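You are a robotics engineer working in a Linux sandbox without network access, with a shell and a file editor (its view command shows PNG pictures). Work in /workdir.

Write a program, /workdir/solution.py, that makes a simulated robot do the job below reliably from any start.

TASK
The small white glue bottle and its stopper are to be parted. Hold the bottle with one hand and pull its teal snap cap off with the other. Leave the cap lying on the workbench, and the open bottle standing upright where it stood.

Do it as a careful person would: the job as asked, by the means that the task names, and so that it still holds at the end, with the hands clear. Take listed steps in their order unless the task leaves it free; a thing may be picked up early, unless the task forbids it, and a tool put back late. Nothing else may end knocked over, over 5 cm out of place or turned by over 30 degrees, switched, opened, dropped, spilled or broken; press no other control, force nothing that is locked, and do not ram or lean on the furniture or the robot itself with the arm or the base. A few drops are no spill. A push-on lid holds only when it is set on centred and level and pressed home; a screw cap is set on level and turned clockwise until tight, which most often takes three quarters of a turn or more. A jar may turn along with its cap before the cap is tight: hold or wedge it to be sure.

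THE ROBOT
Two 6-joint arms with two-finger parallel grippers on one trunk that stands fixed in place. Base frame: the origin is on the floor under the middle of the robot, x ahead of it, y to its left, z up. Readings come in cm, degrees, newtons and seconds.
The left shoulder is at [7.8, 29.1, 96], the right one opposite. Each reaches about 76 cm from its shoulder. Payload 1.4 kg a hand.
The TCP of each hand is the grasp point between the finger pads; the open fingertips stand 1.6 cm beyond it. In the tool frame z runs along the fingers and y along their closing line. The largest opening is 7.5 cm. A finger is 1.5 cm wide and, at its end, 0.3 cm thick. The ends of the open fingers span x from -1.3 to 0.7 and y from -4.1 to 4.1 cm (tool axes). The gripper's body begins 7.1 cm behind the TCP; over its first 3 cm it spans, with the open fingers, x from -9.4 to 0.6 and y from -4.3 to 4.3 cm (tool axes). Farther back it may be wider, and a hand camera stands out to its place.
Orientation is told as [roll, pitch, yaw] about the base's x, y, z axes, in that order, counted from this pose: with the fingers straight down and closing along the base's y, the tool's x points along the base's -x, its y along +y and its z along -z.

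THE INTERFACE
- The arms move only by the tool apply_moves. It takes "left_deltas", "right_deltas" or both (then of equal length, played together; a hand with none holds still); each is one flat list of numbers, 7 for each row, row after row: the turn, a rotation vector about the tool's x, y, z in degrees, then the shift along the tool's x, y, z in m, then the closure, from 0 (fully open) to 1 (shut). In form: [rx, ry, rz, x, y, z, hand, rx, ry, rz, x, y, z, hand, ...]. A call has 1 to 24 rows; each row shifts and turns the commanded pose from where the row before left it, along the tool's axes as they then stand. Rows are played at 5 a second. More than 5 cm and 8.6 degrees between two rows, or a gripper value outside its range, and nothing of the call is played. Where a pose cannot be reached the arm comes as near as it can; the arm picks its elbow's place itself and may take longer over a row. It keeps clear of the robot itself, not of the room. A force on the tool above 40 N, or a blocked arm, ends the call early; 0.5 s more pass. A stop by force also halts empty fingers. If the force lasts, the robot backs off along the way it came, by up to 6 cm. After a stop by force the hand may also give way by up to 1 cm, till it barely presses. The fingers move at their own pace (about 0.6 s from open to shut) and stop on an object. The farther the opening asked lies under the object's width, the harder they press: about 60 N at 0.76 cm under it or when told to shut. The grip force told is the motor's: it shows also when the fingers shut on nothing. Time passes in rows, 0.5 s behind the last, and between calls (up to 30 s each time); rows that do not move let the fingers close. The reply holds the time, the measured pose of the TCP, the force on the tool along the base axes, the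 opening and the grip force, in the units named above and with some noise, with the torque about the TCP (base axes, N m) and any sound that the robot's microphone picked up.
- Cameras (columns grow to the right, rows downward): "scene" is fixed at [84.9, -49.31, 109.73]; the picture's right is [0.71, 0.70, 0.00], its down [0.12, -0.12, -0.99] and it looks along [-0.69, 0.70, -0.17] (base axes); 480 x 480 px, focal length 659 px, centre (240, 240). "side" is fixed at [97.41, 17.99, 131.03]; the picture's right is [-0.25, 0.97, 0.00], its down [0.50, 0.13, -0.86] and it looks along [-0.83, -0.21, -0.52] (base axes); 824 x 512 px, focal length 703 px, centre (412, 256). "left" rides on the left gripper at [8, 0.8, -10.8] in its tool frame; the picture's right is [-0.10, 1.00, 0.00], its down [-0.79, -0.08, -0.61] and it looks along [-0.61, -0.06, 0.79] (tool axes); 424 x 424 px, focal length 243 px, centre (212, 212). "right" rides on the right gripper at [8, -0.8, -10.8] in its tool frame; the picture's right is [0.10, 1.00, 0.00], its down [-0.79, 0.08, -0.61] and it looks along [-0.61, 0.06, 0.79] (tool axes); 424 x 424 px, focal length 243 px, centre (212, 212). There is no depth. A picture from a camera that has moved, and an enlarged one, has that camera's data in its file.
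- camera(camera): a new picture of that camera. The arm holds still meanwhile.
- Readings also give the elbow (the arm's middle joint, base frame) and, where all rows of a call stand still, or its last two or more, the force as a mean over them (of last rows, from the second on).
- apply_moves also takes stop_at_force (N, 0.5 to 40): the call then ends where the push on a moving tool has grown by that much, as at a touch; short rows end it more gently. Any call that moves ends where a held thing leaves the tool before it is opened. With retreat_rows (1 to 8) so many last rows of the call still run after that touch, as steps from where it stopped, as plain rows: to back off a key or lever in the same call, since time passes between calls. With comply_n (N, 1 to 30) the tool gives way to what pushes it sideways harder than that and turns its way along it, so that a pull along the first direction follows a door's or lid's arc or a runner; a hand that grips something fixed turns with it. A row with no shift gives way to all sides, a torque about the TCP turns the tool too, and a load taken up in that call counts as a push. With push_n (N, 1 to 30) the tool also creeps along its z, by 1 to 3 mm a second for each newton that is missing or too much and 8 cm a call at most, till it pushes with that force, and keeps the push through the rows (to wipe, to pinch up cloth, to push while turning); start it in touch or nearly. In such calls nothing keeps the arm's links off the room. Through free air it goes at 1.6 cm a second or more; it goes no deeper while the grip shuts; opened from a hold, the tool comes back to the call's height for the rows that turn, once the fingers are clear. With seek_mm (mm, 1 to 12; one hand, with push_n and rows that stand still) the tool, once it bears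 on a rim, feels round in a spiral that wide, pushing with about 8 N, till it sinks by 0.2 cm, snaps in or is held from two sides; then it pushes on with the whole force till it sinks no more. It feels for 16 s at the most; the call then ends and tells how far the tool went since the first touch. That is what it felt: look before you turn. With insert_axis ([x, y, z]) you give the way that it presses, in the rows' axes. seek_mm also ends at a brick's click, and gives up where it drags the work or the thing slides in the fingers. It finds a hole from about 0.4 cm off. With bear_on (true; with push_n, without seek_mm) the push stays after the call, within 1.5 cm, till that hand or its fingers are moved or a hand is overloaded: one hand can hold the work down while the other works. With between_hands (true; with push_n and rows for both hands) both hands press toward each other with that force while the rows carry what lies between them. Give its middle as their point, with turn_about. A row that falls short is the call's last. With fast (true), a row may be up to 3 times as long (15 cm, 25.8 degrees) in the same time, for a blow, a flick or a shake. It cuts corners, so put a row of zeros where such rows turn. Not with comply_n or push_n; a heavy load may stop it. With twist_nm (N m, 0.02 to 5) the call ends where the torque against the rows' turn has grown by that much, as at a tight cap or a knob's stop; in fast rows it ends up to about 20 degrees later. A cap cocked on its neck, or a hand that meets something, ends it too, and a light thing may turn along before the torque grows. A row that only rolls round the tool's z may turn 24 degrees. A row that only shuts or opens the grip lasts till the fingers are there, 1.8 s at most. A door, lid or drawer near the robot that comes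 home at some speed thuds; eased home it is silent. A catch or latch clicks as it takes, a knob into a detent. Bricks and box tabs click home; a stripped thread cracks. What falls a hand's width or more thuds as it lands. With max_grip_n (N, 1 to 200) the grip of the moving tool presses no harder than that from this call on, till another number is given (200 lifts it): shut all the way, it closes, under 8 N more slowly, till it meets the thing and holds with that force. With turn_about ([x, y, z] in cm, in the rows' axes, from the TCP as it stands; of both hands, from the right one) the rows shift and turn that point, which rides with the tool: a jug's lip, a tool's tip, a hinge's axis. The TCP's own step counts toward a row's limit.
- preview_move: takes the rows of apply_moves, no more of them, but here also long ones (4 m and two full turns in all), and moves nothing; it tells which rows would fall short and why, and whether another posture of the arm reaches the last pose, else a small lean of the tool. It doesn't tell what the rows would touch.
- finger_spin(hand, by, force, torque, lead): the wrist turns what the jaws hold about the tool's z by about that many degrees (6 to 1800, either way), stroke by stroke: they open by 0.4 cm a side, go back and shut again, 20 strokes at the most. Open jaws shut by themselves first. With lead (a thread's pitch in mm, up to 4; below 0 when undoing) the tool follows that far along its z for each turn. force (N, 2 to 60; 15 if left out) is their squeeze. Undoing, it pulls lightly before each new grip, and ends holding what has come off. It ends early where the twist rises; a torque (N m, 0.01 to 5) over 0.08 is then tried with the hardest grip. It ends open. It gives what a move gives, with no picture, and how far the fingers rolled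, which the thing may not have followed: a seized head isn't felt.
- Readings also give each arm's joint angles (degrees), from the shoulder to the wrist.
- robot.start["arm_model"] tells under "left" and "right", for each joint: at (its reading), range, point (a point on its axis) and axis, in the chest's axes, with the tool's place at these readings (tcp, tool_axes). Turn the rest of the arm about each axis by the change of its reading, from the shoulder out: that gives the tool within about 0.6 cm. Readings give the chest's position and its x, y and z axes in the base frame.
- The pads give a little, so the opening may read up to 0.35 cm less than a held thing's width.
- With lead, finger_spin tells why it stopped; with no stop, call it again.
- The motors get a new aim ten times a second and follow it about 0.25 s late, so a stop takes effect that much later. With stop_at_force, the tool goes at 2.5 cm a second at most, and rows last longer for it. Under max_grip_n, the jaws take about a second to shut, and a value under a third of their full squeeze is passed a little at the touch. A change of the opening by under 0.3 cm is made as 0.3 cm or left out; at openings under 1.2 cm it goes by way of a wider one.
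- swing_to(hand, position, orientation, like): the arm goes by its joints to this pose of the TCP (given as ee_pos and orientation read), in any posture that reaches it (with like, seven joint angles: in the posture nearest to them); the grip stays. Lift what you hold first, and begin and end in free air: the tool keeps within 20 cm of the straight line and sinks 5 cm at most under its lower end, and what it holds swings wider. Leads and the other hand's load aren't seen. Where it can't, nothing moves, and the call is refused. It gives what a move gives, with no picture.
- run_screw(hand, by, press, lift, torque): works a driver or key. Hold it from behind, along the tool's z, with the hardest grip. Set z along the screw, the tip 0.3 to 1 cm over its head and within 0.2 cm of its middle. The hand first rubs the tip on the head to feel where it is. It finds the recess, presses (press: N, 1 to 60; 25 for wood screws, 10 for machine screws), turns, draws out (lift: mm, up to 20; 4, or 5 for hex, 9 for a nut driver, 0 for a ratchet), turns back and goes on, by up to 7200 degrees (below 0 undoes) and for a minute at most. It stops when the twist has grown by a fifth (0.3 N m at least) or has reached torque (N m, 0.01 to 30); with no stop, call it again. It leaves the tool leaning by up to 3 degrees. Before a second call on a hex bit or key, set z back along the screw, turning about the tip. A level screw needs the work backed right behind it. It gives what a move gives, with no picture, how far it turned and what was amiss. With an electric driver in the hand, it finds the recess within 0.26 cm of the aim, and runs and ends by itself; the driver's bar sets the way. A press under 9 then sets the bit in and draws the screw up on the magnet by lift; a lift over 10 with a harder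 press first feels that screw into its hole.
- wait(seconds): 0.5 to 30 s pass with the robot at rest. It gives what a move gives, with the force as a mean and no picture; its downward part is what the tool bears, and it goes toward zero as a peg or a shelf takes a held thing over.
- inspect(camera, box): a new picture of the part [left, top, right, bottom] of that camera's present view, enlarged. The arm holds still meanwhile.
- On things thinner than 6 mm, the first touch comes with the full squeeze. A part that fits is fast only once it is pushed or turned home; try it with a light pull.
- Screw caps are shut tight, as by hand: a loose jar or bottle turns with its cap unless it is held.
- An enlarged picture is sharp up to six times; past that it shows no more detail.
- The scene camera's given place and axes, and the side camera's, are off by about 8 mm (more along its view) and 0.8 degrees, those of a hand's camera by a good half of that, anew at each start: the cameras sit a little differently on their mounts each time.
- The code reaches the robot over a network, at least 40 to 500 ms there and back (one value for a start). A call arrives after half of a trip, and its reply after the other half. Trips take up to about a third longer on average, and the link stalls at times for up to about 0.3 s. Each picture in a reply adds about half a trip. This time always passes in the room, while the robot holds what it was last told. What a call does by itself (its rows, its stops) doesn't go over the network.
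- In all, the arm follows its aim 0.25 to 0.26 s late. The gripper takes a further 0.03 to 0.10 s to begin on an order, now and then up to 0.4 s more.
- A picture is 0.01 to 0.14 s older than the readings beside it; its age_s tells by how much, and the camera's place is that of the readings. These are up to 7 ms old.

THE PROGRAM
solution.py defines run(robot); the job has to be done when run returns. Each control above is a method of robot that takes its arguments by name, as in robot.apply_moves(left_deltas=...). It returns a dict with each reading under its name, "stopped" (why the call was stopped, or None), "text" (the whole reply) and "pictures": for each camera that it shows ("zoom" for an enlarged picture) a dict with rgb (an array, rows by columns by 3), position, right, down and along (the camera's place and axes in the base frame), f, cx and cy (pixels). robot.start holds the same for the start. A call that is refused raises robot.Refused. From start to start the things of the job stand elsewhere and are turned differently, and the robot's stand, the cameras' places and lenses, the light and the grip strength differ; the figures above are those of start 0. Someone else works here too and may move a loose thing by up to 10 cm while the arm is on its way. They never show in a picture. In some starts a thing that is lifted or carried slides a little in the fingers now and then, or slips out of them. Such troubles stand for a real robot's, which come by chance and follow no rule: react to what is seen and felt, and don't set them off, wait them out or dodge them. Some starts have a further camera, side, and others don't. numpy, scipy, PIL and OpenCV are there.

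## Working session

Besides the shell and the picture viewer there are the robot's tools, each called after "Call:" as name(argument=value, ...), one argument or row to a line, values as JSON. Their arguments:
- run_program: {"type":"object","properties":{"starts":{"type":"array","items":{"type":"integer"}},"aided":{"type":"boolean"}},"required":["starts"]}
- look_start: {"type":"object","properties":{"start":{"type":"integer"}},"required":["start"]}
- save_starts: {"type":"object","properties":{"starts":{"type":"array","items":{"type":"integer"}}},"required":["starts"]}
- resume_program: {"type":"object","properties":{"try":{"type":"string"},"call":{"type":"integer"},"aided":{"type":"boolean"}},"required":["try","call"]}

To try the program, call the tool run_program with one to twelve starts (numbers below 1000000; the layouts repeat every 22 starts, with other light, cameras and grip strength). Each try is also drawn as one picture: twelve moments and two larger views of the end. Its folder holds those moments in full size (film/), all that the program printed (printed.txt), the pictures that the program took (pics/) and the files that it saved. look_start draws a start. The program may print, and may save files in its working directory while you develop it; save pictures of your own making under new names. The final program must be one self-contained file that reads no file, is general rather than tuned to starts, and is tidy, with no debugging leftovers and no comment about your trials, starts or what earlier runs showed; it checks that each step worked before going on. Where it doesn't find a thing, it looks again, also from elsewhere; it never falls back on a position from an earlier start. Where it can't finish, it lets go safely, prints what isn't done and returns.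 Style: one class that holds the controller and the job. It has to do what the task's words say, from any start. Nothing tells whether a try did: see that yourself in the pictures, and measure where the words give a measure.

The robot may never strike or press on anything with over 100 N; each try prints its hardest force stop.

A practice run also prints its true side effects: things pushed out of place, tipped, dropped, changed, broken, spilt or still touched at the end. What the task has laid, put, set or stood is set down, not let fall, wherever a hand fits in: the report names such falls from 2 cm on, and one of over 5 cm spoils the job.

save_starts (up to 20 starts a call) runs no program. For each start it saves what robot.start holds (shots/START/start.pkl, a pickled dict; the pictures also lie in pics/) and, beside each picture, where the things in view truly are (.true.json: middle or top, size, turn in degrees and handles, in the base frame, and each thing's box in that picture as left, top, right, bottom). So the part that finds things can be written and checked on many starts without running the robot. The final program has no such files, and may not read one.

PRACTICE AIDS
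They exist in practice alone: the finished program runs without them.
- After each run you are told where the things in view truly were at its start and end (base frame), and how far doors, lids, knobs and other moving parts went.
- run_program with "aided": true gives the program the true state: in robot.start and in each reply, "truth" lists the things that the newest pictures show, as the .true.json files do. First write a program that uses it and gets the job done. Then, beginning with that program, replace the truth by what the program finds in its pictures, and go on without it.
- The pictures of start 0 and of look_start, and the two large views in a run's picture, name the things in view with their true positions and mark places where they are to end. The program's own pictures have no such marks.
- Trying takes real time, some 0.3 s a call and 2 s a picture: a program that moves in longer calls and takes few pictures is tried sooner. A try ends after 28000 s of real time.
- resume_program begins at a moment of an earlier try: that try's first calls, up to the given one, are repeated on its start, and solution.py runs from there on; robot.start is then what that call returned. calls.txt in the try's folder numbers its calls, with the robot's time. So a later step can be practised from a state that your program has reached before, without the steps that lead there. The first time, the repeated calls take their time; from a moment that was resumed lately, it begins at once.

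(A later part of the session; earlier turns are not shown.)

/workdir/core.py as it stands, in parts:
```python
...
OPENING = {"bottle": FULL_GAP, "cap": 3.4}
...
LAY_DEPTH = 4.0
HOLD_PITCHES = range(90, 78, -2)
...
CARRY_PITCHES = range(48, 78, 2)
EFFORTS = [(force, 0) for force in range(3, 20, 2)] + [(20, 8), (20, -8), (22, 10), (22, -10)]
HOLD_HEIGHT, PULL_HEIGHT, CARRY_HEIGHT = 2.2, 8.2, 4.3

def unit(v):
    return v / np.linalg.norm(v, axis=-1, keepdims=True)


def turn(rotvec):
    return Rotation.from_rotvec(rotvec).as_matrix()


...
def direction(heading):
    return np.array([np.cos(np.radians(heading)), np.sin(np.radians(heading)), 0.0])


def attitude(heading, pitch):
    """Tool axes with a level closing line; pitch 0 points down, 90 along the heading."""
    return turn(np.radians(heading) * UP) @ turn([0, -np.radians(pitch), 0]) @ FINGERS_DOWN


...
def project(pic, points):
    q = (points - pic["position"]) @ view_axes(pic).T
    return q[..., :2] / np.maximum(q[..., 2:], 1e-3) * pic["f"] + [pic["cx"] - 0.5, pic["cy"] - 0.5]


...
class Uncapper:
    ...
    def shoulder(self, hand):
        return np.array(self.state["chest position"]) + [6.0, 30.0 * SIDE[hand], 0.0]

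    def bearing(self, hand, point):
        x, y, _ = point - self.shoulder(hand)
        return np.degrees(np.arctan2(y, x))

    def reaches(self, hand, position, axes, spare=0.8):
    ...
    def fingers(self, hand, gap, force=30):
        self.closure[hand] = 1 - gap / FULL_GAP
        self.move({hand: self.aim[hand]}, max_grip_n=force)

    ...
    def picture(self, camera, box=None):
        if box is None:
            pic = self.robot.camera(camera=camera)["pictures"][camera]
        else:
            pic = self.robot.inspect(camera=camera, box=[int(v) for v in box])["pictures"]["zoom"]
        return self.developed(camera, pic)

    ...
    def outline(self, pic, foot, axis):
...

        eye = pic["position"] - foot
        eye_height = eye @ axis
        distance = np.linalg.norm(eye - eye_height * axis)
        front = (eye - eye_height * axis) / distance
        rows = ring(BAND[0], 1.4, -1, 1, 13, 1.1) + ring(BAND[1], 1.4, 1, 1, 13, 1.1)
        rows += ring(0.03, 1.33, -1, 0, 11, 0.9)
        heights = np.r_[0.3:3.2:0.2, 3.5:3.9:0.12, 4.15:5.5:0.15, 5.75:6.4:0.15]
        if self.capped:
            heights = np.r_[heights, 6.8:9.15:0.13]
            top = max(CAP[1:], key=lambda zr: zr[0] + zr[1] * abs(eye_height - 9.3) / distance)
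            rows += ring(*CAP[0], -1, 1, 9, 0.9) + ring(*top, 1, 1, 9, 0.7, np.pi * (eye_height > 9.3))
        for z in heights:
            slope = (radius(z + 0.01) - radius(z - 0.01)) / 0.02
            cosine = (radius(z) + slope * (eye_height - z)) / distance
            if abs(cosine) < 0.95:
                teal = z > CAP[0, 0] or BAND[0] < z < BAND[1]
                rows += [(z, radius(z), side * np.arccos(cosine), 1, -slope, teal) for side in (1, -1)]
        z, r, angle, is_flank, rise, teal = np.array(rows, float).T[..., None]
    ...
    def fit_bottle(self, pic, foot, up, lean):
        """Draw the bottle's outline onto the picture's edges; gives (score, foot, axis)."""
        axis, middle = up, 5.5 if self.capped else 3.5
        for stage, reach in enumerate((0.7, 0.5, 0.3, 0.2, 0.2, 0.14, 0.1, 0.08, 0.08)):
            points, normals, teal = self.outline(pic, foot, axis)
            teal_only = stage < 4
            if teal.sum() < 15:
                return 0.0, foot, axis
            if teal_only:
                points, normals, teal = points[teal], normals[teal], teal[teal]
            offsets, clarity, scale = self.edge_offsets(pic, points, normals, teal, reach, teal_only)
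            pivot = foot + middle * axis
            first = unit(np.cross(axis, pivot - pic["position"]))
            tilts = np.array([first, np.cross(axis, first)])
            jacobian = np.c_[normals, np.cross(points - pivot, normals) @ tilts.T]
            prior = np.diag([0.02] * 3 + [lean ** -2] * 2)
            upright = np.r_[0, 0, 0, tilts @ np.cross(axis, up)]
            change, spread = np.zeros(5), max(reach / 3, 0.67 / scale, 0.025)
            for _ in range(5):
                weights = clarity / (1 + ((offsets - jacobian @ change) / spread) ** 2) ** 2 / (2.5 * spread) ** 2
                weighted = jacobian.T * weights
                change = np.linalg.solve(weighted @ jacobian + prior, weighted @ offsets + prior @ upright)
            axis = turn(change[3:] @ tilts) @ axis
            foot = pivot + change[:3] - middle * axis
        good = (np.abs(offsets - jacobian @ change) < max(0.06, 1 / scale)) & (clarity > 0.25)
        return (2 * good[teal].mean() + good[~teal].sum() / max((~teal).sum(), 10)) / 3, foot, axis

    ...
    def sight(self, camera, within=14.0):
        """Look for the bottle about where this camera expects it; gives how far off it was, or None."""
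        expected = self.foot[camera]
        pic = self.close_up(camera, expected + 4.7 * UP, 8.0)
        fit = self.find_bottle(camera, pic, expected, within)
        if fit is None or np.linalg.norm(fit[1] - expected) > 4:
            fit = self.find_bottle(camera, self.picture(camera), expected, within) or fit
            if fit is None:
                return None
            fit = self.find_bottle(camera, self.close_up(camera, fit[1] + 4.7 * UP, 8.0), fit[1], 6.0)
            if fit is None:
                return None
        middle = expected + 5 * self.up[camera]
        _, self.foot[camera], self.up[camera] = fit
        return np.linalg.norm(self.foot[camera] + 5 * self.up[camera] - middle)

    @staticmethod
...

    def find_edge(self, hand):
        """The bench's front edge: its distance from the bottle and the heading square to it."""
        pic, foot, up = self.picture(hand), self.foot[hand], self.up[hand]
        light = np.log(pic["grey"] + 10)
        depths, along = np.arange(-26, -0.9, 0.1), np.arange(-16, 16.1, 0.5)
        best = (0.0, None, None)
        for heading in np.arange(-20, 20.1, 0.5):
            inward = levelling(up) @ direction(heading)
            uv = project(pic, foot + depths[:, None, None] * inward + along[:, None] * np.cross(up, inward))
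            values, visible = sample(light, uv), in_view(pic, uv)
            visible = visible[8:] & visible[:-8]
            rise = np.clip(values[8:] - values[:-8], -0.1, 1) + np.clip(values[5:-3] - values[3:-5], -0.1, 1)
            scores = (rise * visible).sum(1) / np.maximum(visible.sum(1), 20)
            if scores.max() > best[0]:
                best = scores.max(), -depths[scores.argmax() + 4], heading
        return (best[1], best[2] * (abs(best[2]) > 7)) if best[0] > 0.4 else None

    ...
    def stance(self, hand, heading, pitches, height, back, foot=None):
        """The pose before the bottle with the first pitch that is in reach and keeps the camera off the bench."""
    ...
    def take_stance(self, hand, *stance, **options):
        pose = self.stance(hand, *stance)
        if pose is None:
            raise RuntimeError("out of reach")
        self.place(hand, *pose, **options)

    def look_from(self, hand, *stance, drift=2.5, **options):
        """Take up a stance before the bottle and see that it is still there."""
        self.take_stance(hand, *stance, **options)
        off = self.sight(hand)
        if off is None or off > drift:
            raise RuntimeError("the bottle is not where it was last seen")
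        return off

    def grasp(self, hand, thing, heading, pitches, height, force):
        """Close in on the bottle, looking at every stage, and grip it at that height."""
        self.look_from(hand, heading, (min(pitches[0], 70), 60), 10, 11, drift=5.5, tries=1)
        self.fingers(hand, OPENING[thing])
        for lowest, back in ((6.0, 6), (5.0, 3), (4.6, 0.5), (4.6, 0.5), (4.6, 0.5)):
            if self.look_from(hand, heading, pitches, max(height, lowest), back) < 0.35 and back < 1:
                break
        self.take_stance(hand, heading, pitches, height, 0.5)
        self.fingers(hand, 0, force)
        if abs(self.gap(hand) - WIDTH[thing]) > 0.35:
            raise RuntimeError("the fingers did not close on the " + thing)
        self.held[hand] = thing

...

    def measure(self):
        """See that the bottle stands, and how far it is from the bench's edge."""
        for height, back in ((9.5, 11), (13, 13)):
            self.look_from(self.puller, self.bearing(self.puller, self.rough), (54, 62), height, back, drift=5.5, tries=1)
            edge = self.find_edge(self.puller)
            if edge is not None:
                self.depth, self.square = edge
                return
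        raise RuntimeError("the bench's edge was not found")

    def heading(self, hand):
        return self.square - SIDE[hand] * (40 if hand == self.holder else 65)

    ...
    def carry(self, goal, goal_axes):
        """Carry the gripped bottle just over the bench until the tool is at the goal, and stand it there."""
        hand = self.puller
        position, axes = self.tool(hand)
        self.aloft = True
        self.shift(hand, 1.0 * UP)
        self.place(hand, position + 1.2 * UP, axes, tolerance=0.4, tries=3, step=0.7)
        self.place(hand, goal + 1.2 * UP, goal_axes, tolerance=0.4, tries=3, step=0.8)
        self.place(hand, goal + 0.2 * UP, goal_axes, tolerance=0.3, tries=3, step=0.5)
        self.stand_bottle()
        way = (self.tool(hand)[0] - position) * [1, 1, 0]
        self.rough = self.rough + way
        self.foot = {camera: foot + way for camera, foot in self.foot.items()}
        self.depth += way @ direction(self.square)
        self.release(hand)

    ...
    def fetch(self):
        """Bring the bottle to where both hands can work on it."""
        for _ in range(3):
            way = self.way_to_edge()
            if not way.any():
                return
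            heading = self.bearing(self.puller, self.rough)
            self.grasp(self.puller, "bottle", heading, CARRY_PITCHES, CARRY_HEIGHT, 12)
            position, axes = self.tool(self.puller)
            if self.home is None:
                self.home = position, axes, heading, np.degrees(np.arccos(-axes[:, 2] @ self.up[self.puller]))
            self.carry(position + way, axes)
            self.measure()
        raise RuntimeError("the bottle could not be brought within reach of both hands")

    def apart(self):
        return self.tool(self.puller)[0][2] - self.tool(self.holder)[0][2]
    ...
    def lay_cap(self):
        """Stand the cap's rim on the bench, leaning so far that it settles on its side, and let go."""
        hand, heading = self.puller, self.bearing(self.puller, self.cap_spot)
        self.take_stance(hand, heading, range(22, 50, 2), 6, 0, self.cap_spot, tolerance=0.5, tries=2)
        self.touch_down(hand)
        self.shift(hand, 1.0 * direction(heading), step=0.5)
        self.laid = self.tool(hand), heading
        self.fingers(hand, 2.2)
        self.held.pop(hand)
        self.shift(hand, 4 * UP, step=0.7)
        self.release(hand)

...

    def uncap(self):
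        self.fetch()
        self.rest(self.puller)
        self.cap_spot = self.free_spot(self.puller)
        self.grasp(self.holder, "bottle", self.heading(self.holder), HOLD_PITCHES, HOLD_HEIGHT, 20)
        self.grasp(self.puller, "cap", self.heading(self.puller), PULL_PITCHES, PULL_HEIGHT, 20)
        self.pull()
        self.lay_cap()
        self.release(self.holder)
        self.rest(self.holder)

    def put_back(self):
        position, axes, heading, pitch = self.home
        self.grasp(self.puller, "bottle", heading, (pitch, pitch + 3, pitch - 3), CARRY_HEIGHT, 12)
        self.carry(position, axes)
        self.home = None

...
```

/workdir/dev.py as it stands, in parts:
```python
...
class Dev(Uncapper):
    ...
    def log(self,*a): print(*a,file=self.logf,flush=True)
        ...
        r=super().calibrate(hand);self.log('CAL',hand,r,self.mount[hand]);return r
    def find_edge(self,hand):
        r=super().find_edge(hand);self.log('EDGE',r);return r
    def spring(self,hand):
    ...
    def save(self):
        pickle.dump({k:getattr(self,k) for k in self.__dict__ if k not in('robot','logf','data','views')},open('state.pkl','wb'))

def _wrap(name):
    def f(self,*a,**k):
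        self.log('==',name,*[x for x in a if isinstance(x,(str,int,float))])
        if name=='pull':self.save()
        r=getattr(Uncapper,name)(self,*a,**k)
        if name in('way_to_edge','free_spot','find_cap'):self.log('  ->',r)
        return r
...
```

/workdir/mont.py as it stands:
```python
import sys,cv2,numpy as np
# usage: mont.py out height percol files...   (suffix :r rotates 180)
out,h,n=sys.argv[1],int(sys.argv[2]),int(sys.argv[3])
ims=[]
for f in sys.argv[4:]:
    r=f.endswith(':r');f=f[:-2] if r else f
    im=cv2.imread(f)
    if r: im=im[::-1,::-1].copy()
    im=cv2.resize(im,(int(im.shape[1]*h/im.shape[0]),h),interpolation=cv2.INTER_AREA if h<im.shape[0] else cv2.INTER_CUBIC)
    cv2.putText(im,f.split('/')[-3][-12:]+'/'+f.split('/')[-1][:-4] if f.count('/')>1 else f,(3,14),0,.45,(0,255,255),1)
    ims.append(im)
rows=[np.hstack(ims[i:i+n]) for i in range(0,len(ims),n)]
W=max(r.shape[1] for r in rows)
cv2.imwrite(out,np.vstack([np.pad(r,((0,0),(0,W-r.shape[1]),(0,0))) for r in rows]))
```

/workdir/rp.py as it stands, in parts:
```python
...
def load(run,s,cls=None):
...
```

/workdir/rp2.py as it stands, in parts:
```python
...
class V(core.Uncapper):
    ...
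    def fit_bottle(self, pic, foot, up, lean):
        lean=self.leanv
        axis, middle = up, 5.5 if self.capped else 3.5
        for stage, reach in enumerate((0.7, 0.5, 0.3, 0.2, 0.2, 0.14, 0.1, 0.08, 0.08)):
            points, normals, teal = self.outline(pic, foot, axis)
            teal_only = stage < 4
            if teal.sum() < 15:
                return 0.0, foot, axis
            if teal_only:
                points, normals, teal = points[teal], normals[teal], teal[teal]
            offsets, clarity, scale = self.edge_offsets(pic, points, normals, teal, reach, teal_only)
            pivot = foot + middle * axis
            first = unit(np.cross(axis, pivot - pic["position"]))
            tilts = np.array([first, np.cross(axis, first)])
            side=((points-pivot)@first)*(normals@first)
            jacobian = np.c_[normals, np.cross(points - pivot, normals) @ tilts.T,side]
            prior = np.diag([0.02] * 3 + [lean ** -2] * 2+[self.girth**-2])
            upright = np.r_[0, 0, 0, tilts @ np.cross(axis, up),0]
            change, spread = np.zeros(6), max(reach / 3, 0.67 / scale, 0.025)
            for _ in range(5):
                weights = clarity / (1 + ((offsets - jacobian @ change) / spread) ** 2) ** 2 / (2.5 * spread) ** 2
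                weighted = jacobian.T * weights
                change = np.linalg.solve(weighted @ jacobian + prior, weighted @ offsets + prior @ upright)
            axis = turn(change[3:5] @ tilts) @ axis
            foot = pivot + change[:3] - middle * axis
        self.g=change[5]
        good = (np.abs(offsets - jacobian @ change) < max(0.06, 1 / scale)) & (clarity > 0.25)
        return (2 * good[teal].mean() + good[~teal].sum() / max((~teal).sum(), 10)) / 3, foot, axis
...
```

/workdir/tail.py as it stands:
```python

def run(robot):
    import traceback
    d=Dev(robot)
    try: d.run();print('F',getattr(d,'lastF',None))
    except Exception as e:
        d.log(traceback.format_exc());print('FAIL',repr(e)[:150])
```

```bash
cd /workdir && python - <<'E'
from rp import *
u,L,pic=load('014',5)
print(u.shoulder('right'))
for y in(-30,-22,-15,-8):
  o=[]
  for x in(62,64,66,67,68,69,70):
    p=np.array([x,y,84.]);h=u.bearing('right',p)
    o.append(next((t for t in range(10,60,2) if u.reaches('right',p,attitude(h,t))),None))
  print(y,o)
for s in S:
    L=open(f'runs/014_start{s}/log.txt').read().split('\n')
    k=[i for i,l in enumerate(L) if l.startswith('== touch_down')][0]
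    sp=[L[i+1] for i,l in enumerate(L) if l.startswith('== free_spot')][-1]
    print(s,sp,L[k-2][:140])
E
cat runs/014_start7/printed.txt; cat shots/7/pics/*scene*.true.json | head -50
```

```text
[  6.   -30.    96.02]
-30 [24, 28, 32, 34, 36, 40, 42]
-22 [24, 28, 34, 36, 38, 40, 42]
-15 [28, 32, 36, 38, 42, 44, 46]
-8 [32, 36, 42, 44, 46, 48, 52]
5   -> [ 62.26 -31.45  79.53] mv r t111 [ 62.08 -31.14  85.57] lag [0.08 0.29 0.45] [-0.1 -0.8  0.8] F [-11.9, 0.5, -1.7] gap 1.18 32.4 q5 47.0 
6   -> [ 62.19 -22.48  79.69] mv r t84 [ 62.35 -22.32  85.63] lag [0.08 0.35 0.6 ] [ 0.2 -0.9  0.6] F [-8.7, -0.6, -0.8] gap 1.22 27.6 q5 55.9 
7   -> [ 67.3  -29.29  79.  ] mv r t109 [ 67.4  -29.47  84.99] lag [0.1  0.05 0.54] [-0.2 -0.8  0.6] F [3.8, 0.4, 0.0] gap 1.19 31.4 q5 39.2 
8   -> [56.88 27.69 77.99] mv l t77 [57.1  27.56 84.02] lag [-0.05 -0.09  0.41] [ 0.  -0.4 -0.2] F [-8.6, -0.2, -0.4] gap 1.18 32.7 q5 42.8 
9   -> [62.12 22.45 79.43] mv l t103 [61.52 22.7  84.16] lag [-0.24  0.07 -1.09] [-0.2  1.2 -0.2] F [9.2, -1.4, -0.2] gap 1.22 33.9 q5 52.4 
10   -> [ 61.91 -27.81  80.29] mv r t103 [ 61.87 -27.85  86.2 ] lag [0.18 0.15 0.6 ] [-0.2 -0.9  0.8] F [-9.0, 0.0, -0.6] gap 1.18 27.6 q5 46.8 
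11   -> [ 57.49 -29.6   79.56] mv r t115 [ 57.1  -29.23  85.59] lag [-0.15  0.15  0.39] [ 0.2 -0.6  0.4] F [-6.3, -0.3, -0.8] gap 1.16 29.9 q5 36.8 
12   -> [ 56.38 -22.19  80.8 ] mv r t210 [ 55.37 -22.47  85.35] lag [-0.71  0.7  -0.91] [0.  2.3 1.5] F [2.6, 1.5, -2.2] gap 1.19 33.4 q5 34.3 
13   -> [ 67.07 -27.09  78.79] mv r t63 [ 67.18 -27.3   84.57] lag [0.06 0.22 0.53] [ 0.1 -0.6  0.4] F [3.7, 0.5, 0.2] gap 1.18 31.8 q5 40.5 
14   -> [ 61.88 -31.37  76.8 ] mv r t118 [ 62.37 -31.41  83.05] lag [0.09 0.28 0.72] [ 0.2 -0.8  0.6] F [-4.1, 0.0, 0.5] gap 1.2 31.9 q5 53.3 
15   -> [ 62.11 -31.07  77.7 ] mv r t111 [ 62.47 -30.92  83.65] lag [-0.03  0.26  0.5 ] [ 0.1 -0.3  0.7] F [-9.4, 0.8, -0.5] gap 1.18 30.6 q5 50.4 
17   -> [67.28 26.53 77.74] mv l t100 [67.4  26.05 83.67] lag [-0.09 -0.17  0.48] [-0.3 -0.5 -0.5] F [-2.4, 0.4, 0.1] gap 1.18 29.1 q5 34.7 
F 15
{"time_s": 0.0, "things": [{"name": "instant glue bottle", "centre": [72.0, -9.6, 82.3], "size": [2.8, 2.8, 8.6], "yaw": -90.0, "tilt": 0, "foot_top_z": [78.0, 86.6], "box": [130, 406, 162, 471]}]}
```

```bash
cd /workdir && cp core.py core_v1.py && python - <<'E'
s=open('core.py').read()
def rep(a,b):
    global s
    assert s.count(a)==1,a
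    s=s.replace(a,b)
rep('''        """Draw the bottle's outline onto the picture's edges; gives (score, foot, axis)."""
        axis, middle = up, 5.5 if self.capped else 3.5
''','''        """Draw the bottle's outline onto the picture's edges; gives (score, foot, axis).

        The girth is left partly free, as a brightly lit flank makes the bottle look slimmer.
        """
        axis, (middle, girth) = up, (5.5, 0.15) if self.capped else (3.5, 0.02)
''')
rep('''            jacobian = np.c_[normals, np.cross(points - pivot, normals) @ tilts.T]
            prior = np.diag([0.02] * 3 + [lean ** -2] * 2)
            upright = np.r_[0, 0, 0, tilts @ np.cross(axis, up)]
            change, spread = np.zeros(5), max(reach / 3, 0.67 / scale, 0.025)
''','''            swell = (points - pivot) @ first * (normals @ first)
            jacobian = np.c_[normals, np.cross(points - pivot, normals) @ tilts.T, swell]
            prior = np.diag([0.02] * 3 + [lean ** -2] * 2 + [girth ** -2])
            upright = np.r_[0, 0, 0, tilts @ np.cross(axis, up), 0]
            change, spread = np.zeros(6), max(reach / 3, 0.67 / scale, 0.025)
''')
rep("axis = turn(change[3:] @ tilts) @ axis","axis = turn(change[3:5] @ tilts) @ axis")
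rep('''        middle = expected + 5 * self.up[camera]
        _, self.foot[camera], self.up[camera] = fit
        return np.linalg.norm(self.foot[camera] + 5 * self.up[camera] - middle)
''','''        _, foot, up = fit
        middle = expected + 5 * self.up[camera]
        change, line = foot + 5 * up - middle, unit(middle - pic["position"])
        if pic["position"][2] < foot[2] - 1:
            # From below the bench top the foot is hidden, so the range is only half trusted.
            change -= 0.5 * (change @ line) * line
        self.foot[camera], self.up[camera] = middle + change - 5 * up, up
        return np.linalg.norm(change)
''')
rep('''    def find_edge(self, hand):
        """The bench's front edge: its distance from the bottle and the heading square to it."""
        pic, foot, up = self.picture(hand), self.foot[hand], self.up[hand]
''','''    def find_edge(self, hand, spot):
        """The bench's front edge: its distance from a spot on the bench and the heading square to it."""
        pic, up = self.picture(hand), self.up[hand]
''')
rep("uv = project(pic, foot + depths[:, None, None] * inward","uv = project(pic, spot + depths[:, None, None] * inward")
rep("np.arange(-26, -0.9, 0.1)","np.arange(-26, 0.5, 0.1)")
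rep('''        self.look_from(hand, heading, (min(pitches[0], 70), 60), 10, 11, drift=5.5, tries=1)
        self.fingers(hand, OPENING[thing])
        for lowest, back in ((6.0, 6), (5.0, 3), (4.6, 0.5), (4.6, 0.5), (4.6, 0.5)):
            if self.look_from(hand, heading, pitches, max(height, lowest), back) < 0.35 and back < 1:
                break
        self.take_stance(hand, heading, pitches, height, 0.5)
''','''        if self.stance(hand, heading, pitches, height, 0.5) is None:
            raise RuntimeError("the " + thing + " is out of reach")
        self.fingers(hand, OPENING[thing])
        for lowest, back, drift in APPROACH:
            if self.look_from(hand, heading, pitches, max(height, lowest), back, drift=drift) < 0.35 and back < 1:
                break
        self.take_stance(hand, heading, pitches, height, 0.5, tries=7)
''')
rep('''HOLD_HEIGHT, PULL''','''APPROACH = [(8.4, 6.5, 4.5), (6.0, 3.0, 2.5)] + 3 * [(4.6, 0.5, 2.5)]
HOLD_HEIGHT, PULL''')
rep('''    def measure(self):
        """See that the bottle stands, and how far it is from the bench's edge."""
        for height, back in ((9.5, 11), (13, 13)):
            self.look_from(self.puller, self.bearing(self.puller, self.rough), (54, 62), height, back, drift=5.5, tries=1)
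            edge = self.find_edge(self.puller)
''','''    def measure(self, hand):
        """See that the bottle stands, and how far it is from the bench's edge."""
        for height, back in ((9.5, 11), (13, 13)):
            self.look_from(hand, self.bearing(hand, self.rough), (54, 62), height, back, drift=8, tries=1)
            edge = self.find_edge(hand, self.foot[hand])
''')
rep('''            self.carry(position + way, axes)
            self.measure()
''','''            self.carry(position + way, axes)
            self.measure(self.puller)
''')
rep('''        self.grasp(self.holder, "bottle", self.heading(self.holder), HOLD_PITCHES, HOLD_HEIGHT, 20)
''','''        self.measure(self.holder)
        self.grasp(self.holder, "bottle", self.heading(self.holder), HOLD_PITCHES, HOLD_HEIGHT, 20)
        self.look_from(self.puller, self.heading(self.puller), (70, 60), 10, 11, drift=6, tries=1)
''')
rep('''        position, axes, heading, pitch = self.home
''','''        position, axes, heading, pitch = self.home
        self.measure(self.puller)
''')
rep('''        hand = self.puller
        self.measure()
''','''        hand = self.puller
        self.measure(hand)
''')
rep('''        self.measure()
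        if self.capped:
            self.uncap()
''','''        if self.capped:
            self.uncap()
''')
rep('''    def uncap(self):
        self.fetch()
''','''    def uncap(self):
        self.measure(self.puller)
        self.fetch()
''')
rep('''        self.take_stance(hand, heading, range(22, 50, 2), 6, 0, self.cap_spot, tolerance=0.5, tries=2)
''','''        self.take_stance(hand, heading, LAY_PITCHES, 6, 0, self.cap_spot, tolerance=0.5, tries=2)
        edge = self.find_edge(hand, self.cap_spot)
        if edge is not None and edge[0] < LAY_DEPTH - 0.5:
            self.cap_spot = self.cap_spot + min(LAY_DEPTH - edge[0], 2.5) * direction(self.square)
            self.take_stance(hand, heading, LAY_PITCHES, 6, 0, self.cap_spot, tolerance=0.5, tries=2)
''')
rep('''EFFORTS =''','''LAY_PITCHES = range(22, 56, 2)
EFFORTS =''')
open('core.py','w').write(s)
d=open('dev.py').read()
d=d.replace("def find_edge(self,hand):\n        r=super().find_edge(hand)","def find_edge(self,hand,spot):\n        r=super().find_edge(hand,spot)")
d=d.replace("if name=='pull':self.save()","if name in('pull','lay_cap','carry'):self.save()")
open('dev.py','w').write(d)
E
cat core.py dev.py tail.py > solution.py; python -c "import solution"
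```

```text
(no output)
```

Call:
run_program(
  starts=[12,5,14,16,18,19,20,21,22,23,24,25],
)

```text
start 12: the program ran to its end; ended at 218 s after 154 calls; force stops 0; side effects: none; picture: runs/015_start12/film.png
truly, at the start (base frame, cm): instant glue bottle middle [62.0, -9.4, 82.3], turned -90.0 degrees; glue cap middle [62.0, -9.4, 86.0], turned -90.0 degrees
truly, at the end (base frame, cm): instant glue bottle middle [62.3, -9.3, 82.3], turned -94.0 degrees; glue cap middle [57.2, -25.1, 78.6], turned -85.0 degrees
F 15

start 5: the program ran to its end; ended at 194 s after 150 calls; force stops 0; side effects: none; picture: runs/015_start5/film.png
truly, at the start (base frame, cm): instant glue bottle middle [67.0, -11.3, 82.3], turned -90.0 degrees; glue cap middle [67.0, -11.3, 86.0], turned -90.0 degrees
truly, at the end (base frame, cm): instant glue bottle middle [67.0, -11.3, 82.3], turned -88.0 degrees; glue cap middle [61.6, -30.8, 78.6], turned -88.0 degrees
F 15

start 14: the program ran to its end; ended at 209 s after 159 calls; force stops 0; side effects: none; picture: runs/015_start14/film.png
truly, at the start (base frame, cm): instant glue bottle middle [67.0, -17.9, 82.3], turned -90.0 degrees; glue cap middle [67.0, -17.9, 86.0], turned -90.0 degrees
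truly, at the end (base frame, cm): instant glue bottle middle [60.3, -17.2, 82.3], turned -88.0 degrees; glue cap middle [63.7, -49.5, 78.6], turned -41.0 degrees
Setback: stopped in row 4 (right hand): the held thing left the tool; the commanded pose is now the measured one
Setback: the bottle was not found
Setback: the bottle was not found
Setback: the bottle was not found
Setback: the bottle was not found
Not done: the open bottle was not seen standing in its place.
F 15

start 16: the program ran to its end; ended at 152 s after 126 calls; force stops 0; side effects: none; picture: runs/015_start16/film.png
truly, at the start (base frame, cm): instant glue bottle middle [62.0, 7.6, 82.3], turned -90.0 degrees; glue cap middle [62.0, 7.6, 86.0], turned -90.0 degrees
truly, at the end (base frame, cm): instant glue bottle middle [62.2, 7.6, 82.3], turned -91.0 degrees; glue cap middle [56.8, 30.3, 78.6], turned -89.0 degrees
F 11

start 18: the program ran to its end; ended at 135 s after 92 calls; force stops 0; side effects: none; picture: runs/015_start18/film.png
truly, at the start (base frame, cm): instant glue bottle middle [59.6, 5.0, 82.3], turned -90.0 degrees; glue cap middle [59.6, 5.0, 86.0], turned -90.0 degrees
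truly, at the end (base frame, cm): instant glue bottle middle [59.3, 4.7, 82.3], turned -91.0 degrees; glue cap middle [63.3, 26.9, 78.6], turned -98.0 degrees
F 15

start 19: the program ran to its end; ended at 167 s after 135 calls; force stops 0; side effects: none; picture: runs/015_start19/film.png
truly, at the start (base frame, cm): instant glue bottle middle [67.0, 3.4, 82.3], turned -90.0 degrees
truly, at the end (base frame, cm): instant glue bottle middle [67.6, 3.1, 82.3], turned -89.0 degrees; glue cap middle [62.8, 25.8, 78.6], turned -95.0 degrees
F 11

start 20: the program ran to its end; ended at 230 s after 149 calls; force stops 0; side effects: none; picture: runs/015_start20/film.png
truly, at the start (base frame, cm): instant glue bottle middle [72.0, -8.1, 82.3], turned -90.0 degrees
truly, at the end (base frame, cm): instant glue bottle middle [72.2, -7.7, 82.3], turned -97.0 degrees; glue cap middle [69.3, -31.3, 78.6], turned -92.0 degrees
F 19

start 21: the program ran to its end; ended at 203 s after 147 calls; force stops 0; side effects: none; picture: runs/015_start21/film.png
truly, at the start (base frame, cm): instant glue bottle middle [62.0, -17.1, 82.3], turned -90.0 degrees; glue cap middle [62.0, -17.1, 86.0], turned -90.0 degrees
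truly, at the end (base frame, cm): instant glue bottle middle [62.1, -16.9, 82.3], turned -88.0 degrees; glue cap middle [57.7, -31.5, 78.6], turned -83.0 degrees
F 13

start 22: the program ran to its end; ended at 118 s after 77 calls; force stops 0; side effects: none; picture: runs/015_start22/film.png
truly, at the start (base frame, cm): instant glue bottle middle [55.8, 0.0, 82.3], turned -90.0 degrees; glue cap middle [55.8, 0.0, 86.0], turned -90.0 degrees
truly, at the end (base frame, cm): instant glue bottle middle [55.8, 0.2, 82.3], turned -89.0 degrees; glue cap middle [57.1, -22.1, 78.6], turned -78.0 degrees
F 15

start 23: the program ran to its end; ended at 103 s after 77 calls; force stops 0; side effects: none; picture: runs/015_start23/film.png
truly, at the start (base frame, cm): instant glue bottle middle [61.7, 5.0, 82.3], turned -90.0 degrees; glue cap middle [61.7, 5.0, 86.0], turned -90.0 degrees
truly, at the end (base frame, cm): instant glue bottle middle [61.9, 4.8, 82.3], turned -90.0 degrees; glue cap middle [62.6, 27.0, 78.6], turned -97.0 degrees
F 13

start 24: the program ran to its end; ended at 187 s after 150 calls; force stops 0; side effects: none; picture: runs/015_start24/film.png
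truly, at the start (base frame, cm): instant glue bottle middle [62.0, 8.8, 82.3], turned -90.0 degrees; glue cap middle [62.0, 8.8, 86.0], turned -90.0 degrees
truly, at the end (base frame, cm): instant glue bottle middle [62.3, 8.7, 82.3], turned -84.0 degrees; glue cap middle [57.2, 30.9, 78.6], turned -92.0 degrees
F 15

start 25: the program ran to its end; ended at 175 s after 141 calls; force stops 0; side effects: none; picture: runs/015_start25/film.png
truly, at the start (base frame, cm): instant glue bottle middle [67.0, -13.0, 82.3], turned -90.0 degrees; glue cap middle [67.0, -13.0, 86.0], turned -90.0 degrees
truly, at the end (base frame, cm): instant glue bottle middle [67.1, -12.9, 82.3], turned -90.0 degrees; glue cap middle [62.4, -29.0, 78.6], turned 89.0 degrees
F 11
```

```bash
cd /workdir && awk '/== pull/{f=1} f' runs/015_start14/log.txt | cut -c1-230 | head -90; grep -n "" runs/015_start14/calls.txt | sed -n 85,115p | cut -c1-200
```

```text
== pull
mv l t92 [ 60.09 -17.76  81.29] lag [ 1.72 -1.5   7.  ] [-7.3 -8.1 -0. ] F [3.3, -1.5, 4.6] gap 2.73 17.1 q5 -52.5 
mv r t92 [ 60.59 -17.59  85.91] lag [-0.69 -0.17 -1.61] [-0.5  3.1 -0.6] F [1.0, -0.1, -1.4] gap 1.22 18.0 q5 -6.5 
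mv l t93 [ 60.11 -17.66  81.16] lag [ 2.58 -2.16  9.6 ] [-10.2 -11.3   0.1] F [-0.1, -0.6, 8.4] gap 2.73 16.3 q5 -52.5 
mv r t93 [ 60.61 -17.56  85.95] lag [-1.04 -0.29 -2.92] [-1.   5.4 -1.4] F [-2.4, -0.5, -4.0] gap 1.22 18.3 q5 -6.6 
mv l t94 [ 59.96 -17.65  80.95] lag [ 3.39 -3.01 12.05] [-13.  -14.4  -0. ] F [3.8, -3.3, 7.6] gap 2.73 21.7 q5 -52.6 
mv r t94 [ 60.57 -17.51  85.98] lag [-1.4  -0.39 -4.26] [-1.4  7.8 -2. ] F [-2.9, 0.6, -7.1] gap 1.22 20.5 q5 -6.5 
mv l t96 [ 59.8  -17.61  80.77] lag [ 4.31 -3.93 14.45] [-16.  -17.6  -0.1] F [4.0, -2.9, 10.0] gap 2.73 21.6 q5 -53.2 
mv r t96 [ 60.54 -17.53  86.03] lag [-1.7  -0.55 -5.57] [-1.7 10.4 -2.9] F [0.8, -0.5, -7.3] gap 1.22 26.9 q5 -6.5 
mv l t97 [ 59.75 -17.58  80.69] lag [ 5.43 -4.96 16.86] [-19.  -20.8  -0.2] F [3.3, -2.6, 11.8] gap 2.7 27.3 q5 -53.2 
mv r t97 [ 60.54 -17.41  86.09] lag [-1.93 -0.58 -6.88] [-2.1 12.7 -3.6] F [1.1, -1.3, -9.4] gap 1.22 27.1 q5 -6.6 
mv l t99 [ 59.6  -17.56  80.29] lag [ 6.56 -6.09 18.84] [-21.5 -23.7  -0.1] F [4.1, -3.3, 12.7] gap 2.7 32.5 q5 -53.2 
mv r t99 [ 60.55 -17.35  86.13] lag [-2.1  -0.65 -8.22] [-2.6 14.9 -4.3] F [-2.4, -0.9, -11.3] gap 1.2 32.4 q5 -6.6 
mv l t100 [ 60.   -17.44  82.66] lag [0. 0. 0.] [0. 0. 0.] F [-7.3, 5.6, 7.3] gap 2.7 32.7 q5 -57.5 stopped in row 4 (right hand): the held thing left the tool; the commanded pose is now the measured one heard:pop
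mv r t100 [ 62.81 -16.61  95.61] lag [0. 0. 0.] [0. 0. 0.] F [0.1, -0.1, 0.2] gap 0.0 8.9 q5 -15.6 stopped in row 4 (right hand): the held thing left the tool; the commanded pose is now the measured one heard:pop
== let_go
== release right
mv r t102 [ 62.82 -16.65  95.61] lag [ 0.01 -0.04  0.  ] [0. 0. 0.] F [0.5, 0.0, 0.9] gap 3.41 0.1 q5 -15.6 
mv r t106 [ 40.85 -39.51  99.76] lag [ 0.03  0.1  -0.14] [ 0.5 -0.4  0.5] F [-0.5, 1.4, -1.3] gap 7.46 0.0 q5 58.5 
  placed [ 0.02  0.14 -0.14]
== release left
mv l t108 [ 59.95 -17.38  81.45] lag [-0.05  0.06 -1.21] [2.  2.1 0.1] F [-0.1, 0.4, 0.9] gap 7.46 0.2 q5 -54.2 
mv l t110 [ 57.56 -15.57  82.26] lag [-0.06 -0.01 -3.25] [ 3.7  4.5 -0.2] F [4.5, -3.8, -2.7] gap 7.46 0.1 q5 -56.9 
  placed [-0.01 -0.07 -2.04]
mv l t111 [ 55.15 -13.54  92.66] lag [-0.11  0.06 -0.64] [ 0.3  0.  -0.2] F [0.6, 0.6, -2.9] gap 7.46 0.0 q5 -14.7 
  placed [-0.11  0.06 -0.64]
mv l t114 [ 40.8    4.14 100.53] lag [-0.14 -0.15 -0.01] [ 0.  -0.4 -0.6] F [0.7, -0.7, -0.3] gap 7.46 0.2 q5 70.5 
  placed [-0.03 -0.21  0.63]
== locate
FIT 22 scene None
FIT 23 side None
mv l t117 [ 39.94  22.25 102.26] lag [-0.19  0.1   0.25] [-0.5 -0.   0.3] F [2.8, -0.9, 1.0] gap 7.46 0.1 q5 51.4 
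  placed [-0.05  0.25  0.26]
FIT 24 left None
mv r t120 [ 39.92 -22.15 102.11] lag [-0.03 -0.08  0.  ] [-0.   0.5  0.3] F [2.3, -0.4, 1.1] gap 7.46 0.0 q5 51.8 
  placed [-0.07 -0.15  0.11]
FIT 25 right None
mv l t122 [ 39.8   22.01 102.07] lag [-0.39  0.12  0.31] [-0.7 -0.5 -0.1] F [-2.3, 1.9, -0.9] gap 7.46 0.1 q5 52.4 
  placed [-0.19  0.01  0.07]
FIT 26 left None
mv r t124 [ 39.92 -22.03 101.96] lag [-0.1  -0.1  -0.04] [ 0.3 -0.3  0.4] F [-2.4, -0.9, -1.5] gap 7.46 0.0 q5 51.8 
  placed [-0.07 -0.03 -0.04]
FIT 27 right None
mv l t127 [ 40.13  21.94 102.04] lag [-0.24  0.05  0.36] [-0.5 -0.7  0.2] F [-4.4, -0.9, -3.7] gap 7.46 0.1 q5 56.5 
  placed [ 0.14 -0.06  0.04]
FIT 28 left None
mv r t130 [ 40.04 -21.94 102.08] lag [-0.04 -0.03  0.06] [-0.2 -0.4 -0.2] F [-3.7, 0.7, -2.5] gap 7.46 0.1 q5 57.0 
  placed [0.05 0.06 0.08]
FIT 29 right None
== let_go
== release right
mv r t132 [ 40.04 -21.94 102.09] lag [-0.04 -0.03  0.07] [-0.2 -0.4 -0.2] F [-4.3, 0.2, -2.1] gap 7.46 0.0 q5 57.0 
mv r t134 [ 40.74 -39.63 100.04] lag [-0.13 -0.    0.21] [ 0.1 -0.5  0.4] F [-4.2, 1.7, -2.7] gap 7.46 0.1 q5 59.2 
  placed [-0.09  0.02  0.14]
== release left
mv l t135 [ 40.16  21.95 102.08] lag [-0.21  0.06  0.4 ] [-0.5 -0.7  0.2] F [-3.6, -1.1, -1.7] gap 7.46 0.0 q5 56.5 
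mv l t138 [ 40.8    4.42 100.41] lag [-0.24  0.13  0.91] [-1.2 -0.8 -0.1] F [-3.3, 3.2, -2.7] gap 7.46 0.0 q5 69.2 
  placed [-0.03  0.07  0.51]
== locate
FIT 30 scene None
FIT 31 side None
mv l t141 [ 40.08  22.01 101.37] lag [-0.15  0.14  0.28] [-0.3  0.1  0.3] F [4.0, -0.8, 1.7] gap 7.46 0.1 q5 49.7 
  placed [ 0.09  0.01 -0.63]
FIT 32 left None
mv r t144 [ 39.97 -21.95 101.83] lag [-0.13  0.04  0.06] [0.  0.8 0.3] F [2.4, 1.2, 2.8] gap 7.46 0.0 q5 51.5 
  placed [-0.02  0.05 -0.17]
FIT 33 right None
mv l t146 [ 39.93  21.89 102.11] lag [-0.22  0.04  0.38] [-1.  -0.6 -0.2] F [-0.5, 0.6, 0.7] gap 7.46 0.2 q5 52.2 
  placed [-0.06 -0.11  0.11]
FIT 34 left None
mv r t148 [ 40.12 -22.09 101.99] lag [-0.01 -0.05  0.05] [ 0.1 -0.2  0.2] F [-3.2, -2.4, -3.0] gap 7.46 0.2 q5 51.7 
  placed [ 0.13 -0.09 -0.01]
FIT 35 right None
mv l t151 [ 39.89  21.96 101.95] lag [-0.32 -0.01  0.34] [-0.6 -0.7  0.3] F [-2.5, -0.3, -1.7] gap 7.46 0.0 q5 56.0 
  placed [-0.1  -0.04 -0.05]
FIT 36 left None
mv r t154 [ 39.84 -21.95 102.04] lag [-0.15  0.01  0.1 ] [ 0.1 -0.3 -0.5] F [-3.2, 0.8, -2.6] gap 7.46 0.0 q5 57.1 
  placed [-0.15  0.05  0.04]
FIT 37 right None
== let_go
== release right
mv r t156 [ 39.85 -21.95 102.05] lag [-0.14  0.01  0.11] [ 0.2 -0.4 -0.5] F [-2.9, 1.2, -1.7] gap 7.46 0.1 q5 57.1 
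mv r t158 [ 41.05 -39.48  99.91] lag [0.07 0.18 0.12] [ 0.2 -0.2  0.6] F [-3.2, 1.3, -1.2] gap 7.46 0.0 q5 59.7 
  placed [0.22 0.17 0.01]
== release left
mv l t159 [ 39.92  21.98 101.97] lag [-0.29  0.01  0.36] [-0.6 -0.7  0.3] F [-2.3, -1.3, -2.3] gap 7.46 0.1 q5 56.1 
mv l t162 [ 40.73   4.34 100.21] lag [-0.39  0.01  0.67] [-1.2 -0.8 -0.6] F [-7.1, 6.7, -4.3] gap 7.46 0.1 q5 68.6 
  placed [-0.1  -0.01  0.31]
== locate
FIT 38 scene None
85:85 109.5 s apply_moves
86:86 111.3 s apply_moves
87:87 114.4 s apply_moves
88:88 114.6 s camera
89:89 114.7 s camera
90:90 117.3 s apply_moves
91:91 117.4 s camera
92:92 119.9 s apply_moves
93:93 120.0 s camera
94:94 122.1 s apply_moves
95:95 122.2 s camera
96:96 124.3 s apply_moves
97:97 124.4 s camera
98:98 127.3 s apply_moves
99:99 127.6 s camera
100:100 130.5 s apply_moves
101:101 130.6 s camera
102:102 131.7 s apply_moves
103:103 134.3 s apply_moves
104:104 135.4 s apply_moves
105:105 138.0 s apply_moves
106:106 138.1 s camera
107:107 138.3 s camera
108:108 140.9 s apply_moves
109:109 141.0 s camera
110:110 143.5 s apply_moves
111:111 143.6 s camera
112:112 145.7 s apply_moves
113:113 145.9 s camera
114:114 148.0 s apply_moves
115:115 148.2 s camera
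```

View /workdir/runs/015_start14/film.png

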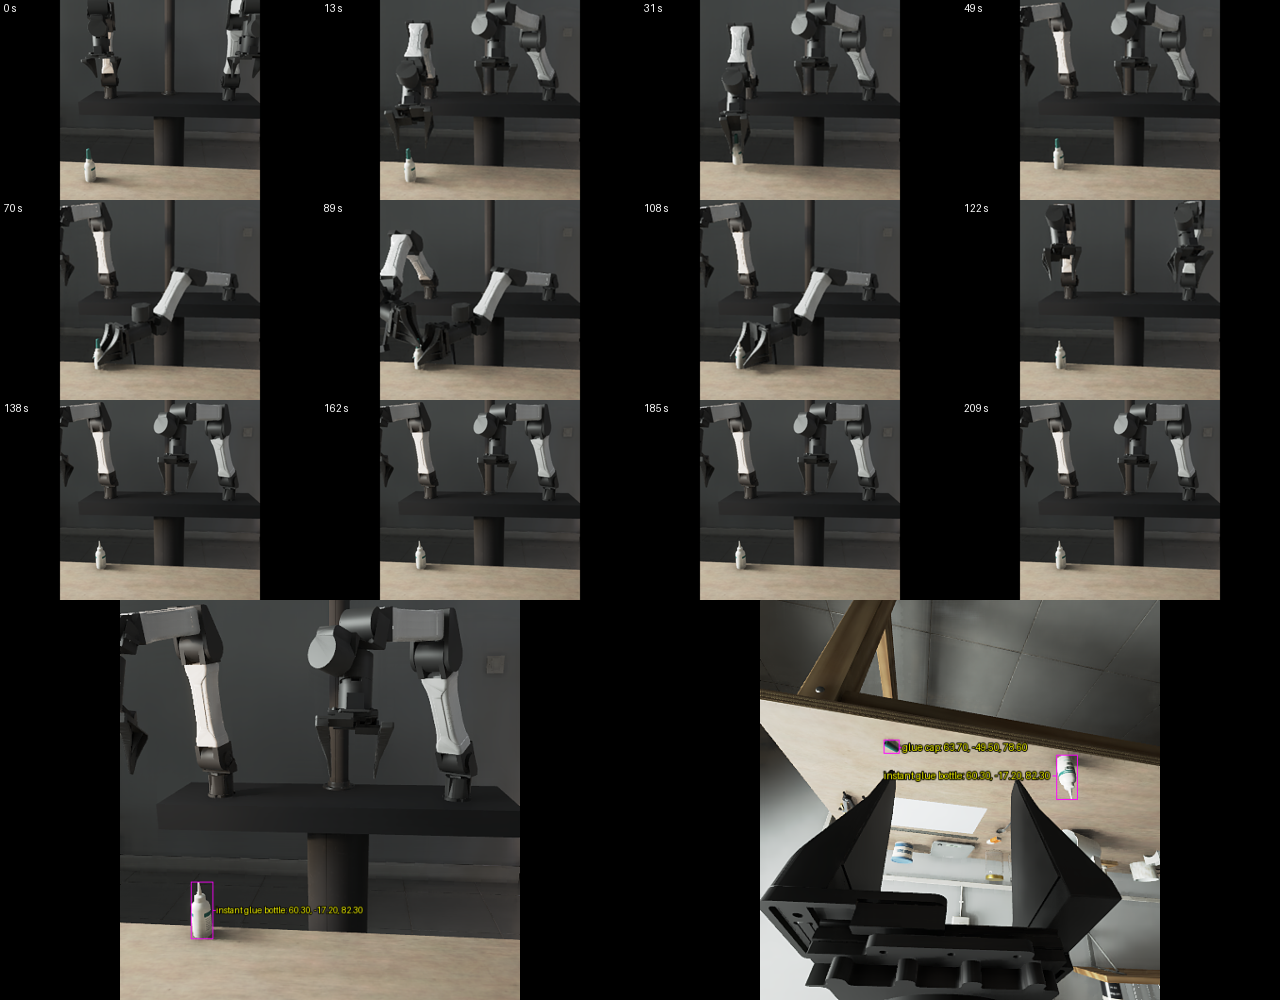

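```bash
cd /workdir && awk '/== grasp right cap/{f=1} /== pull/{f=0} f' runs/015_start14/log.txt | cut -c1-170; cd runs/015_start14; python ../../mont.py ../../pics/a.png 450 4 fit_19* fit_20* fit_21* fit_22* fit_23* fit_24* fit_25* fit_27*
```

```text
== grasp right cap 65.0 8.2 20
mv r t76 [ 56.96 -28.35  87.18] lag [-0.03 -0.31  0.07] [-0.1 -0.5 -0.3] F [2.1, -2.1, -1.1] gap 3.38 0.2 q5 26.3 
mv r t78 [ 58.24 -23.05  86.8 ] lag [ 0.12 -0.37  0.75] [ 0.3 -0.9  0.2] F [1.7, -1.5, 1.1] gap 3.38 0.1 q5 4.5 
mv r t79 [ 58.05 -22.95  85.99] lag [ 0.08 -0.33  0.62] [ 0.3 -0.6  0.3] F [-3.2, 0.0, 1.2] gap 3.38 0.1 q5 3.4 
  placed [-0.04  0.04 -0.13]
FIT 19 right ('0.96', array([ 60.3 , -16.66,  77.7 ]), 'd', array([ 0.05, -0.05, -0.15]), array([ 3.8, -3.6]), 'teal 0.49 0.16 -0.01')
mv r t80 [ 59.34 -19.75  85.69] lag [-0.16 -0.18  0.53] [ 0.3 -0.3  0.3] F [-2.1, 0.4, 0.8] gap 3.38 0.1 q5 -6.4 
mv r t81 [ 59.49 -19.84  85.6 ] lag [-0.25 -0.12  0.36] [ 0.3 -0.1  0.2] F [-5.7, 0.9, 1.5] gap 3.38 0.1 q5 -6.4 
mv r t82 [ 59.66 -19.89  85.74] lag [-0.17 -0.11  0.32] [ 0.3 -0.2  0.1] F [-4.7, 0.4, 1.8] gap 3.38 0.0 q5 -6.3 
  placed [ 0.08  0.01 -0.03]
FIT 20 right ('0.98', array([ 60.36, -16.87,  77.73]), 'd', array([ 0.03, -0.15,  0.04]), array([ 3.5, -3.1]), 'teal 0.37 0.10 -0.00')
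mv r t83 [ 60.4  -17.64  85.95] lag [-0.41  0.01  0.38] [0.5 0.  0.3] F [-5.0, -0.1, 0.7] gap 3.38 0.0 q5 -8.3 
mv r t84 [ 60.81 -17.73  85.97] lag [-0.25  0.05  0.45] [ 0.4 -0.2  0.2] F [-5.5, 0.3, 1.8] gap 3.38 0.1 q5 -8.2 
  placed [0.16 0.03 0.08]
FIT 21 right ('0.99', array([ 60.25, -16.82,  77.76]), 'd', array([-0.09,  0.07,  0.03]), array([ 3.7, -2.8]), 'teal 0.48 0.08 0.00')
mv r t86 [ 60.76 -17.74  85.88] lag [-0.06 -0.02  0.41] [ 0.4 -0.7  0.2] F [-2.8, 0.0, 0.6] gap 3.38 0.0 q5 -7.7 
mv r t87 [ 60.64 -17.66  85.82] lag [ 0.01 -0.    0.31] [ 0.3 -0.9  0.3] F [-0.6, -1.1, 0.6] gap 3.38 0.0 q5 -7.4 
  placed [ 0.07  0.02 -0.1 ]
mv r t89 [ 60.59 -17.64  85.79] lag [-0.04  0.02  0.28] [ 0.4 -0.5  0.2] F [-2.8, -0.1, 1.0] gap 1.22 18.1 q5 -6.9 
```

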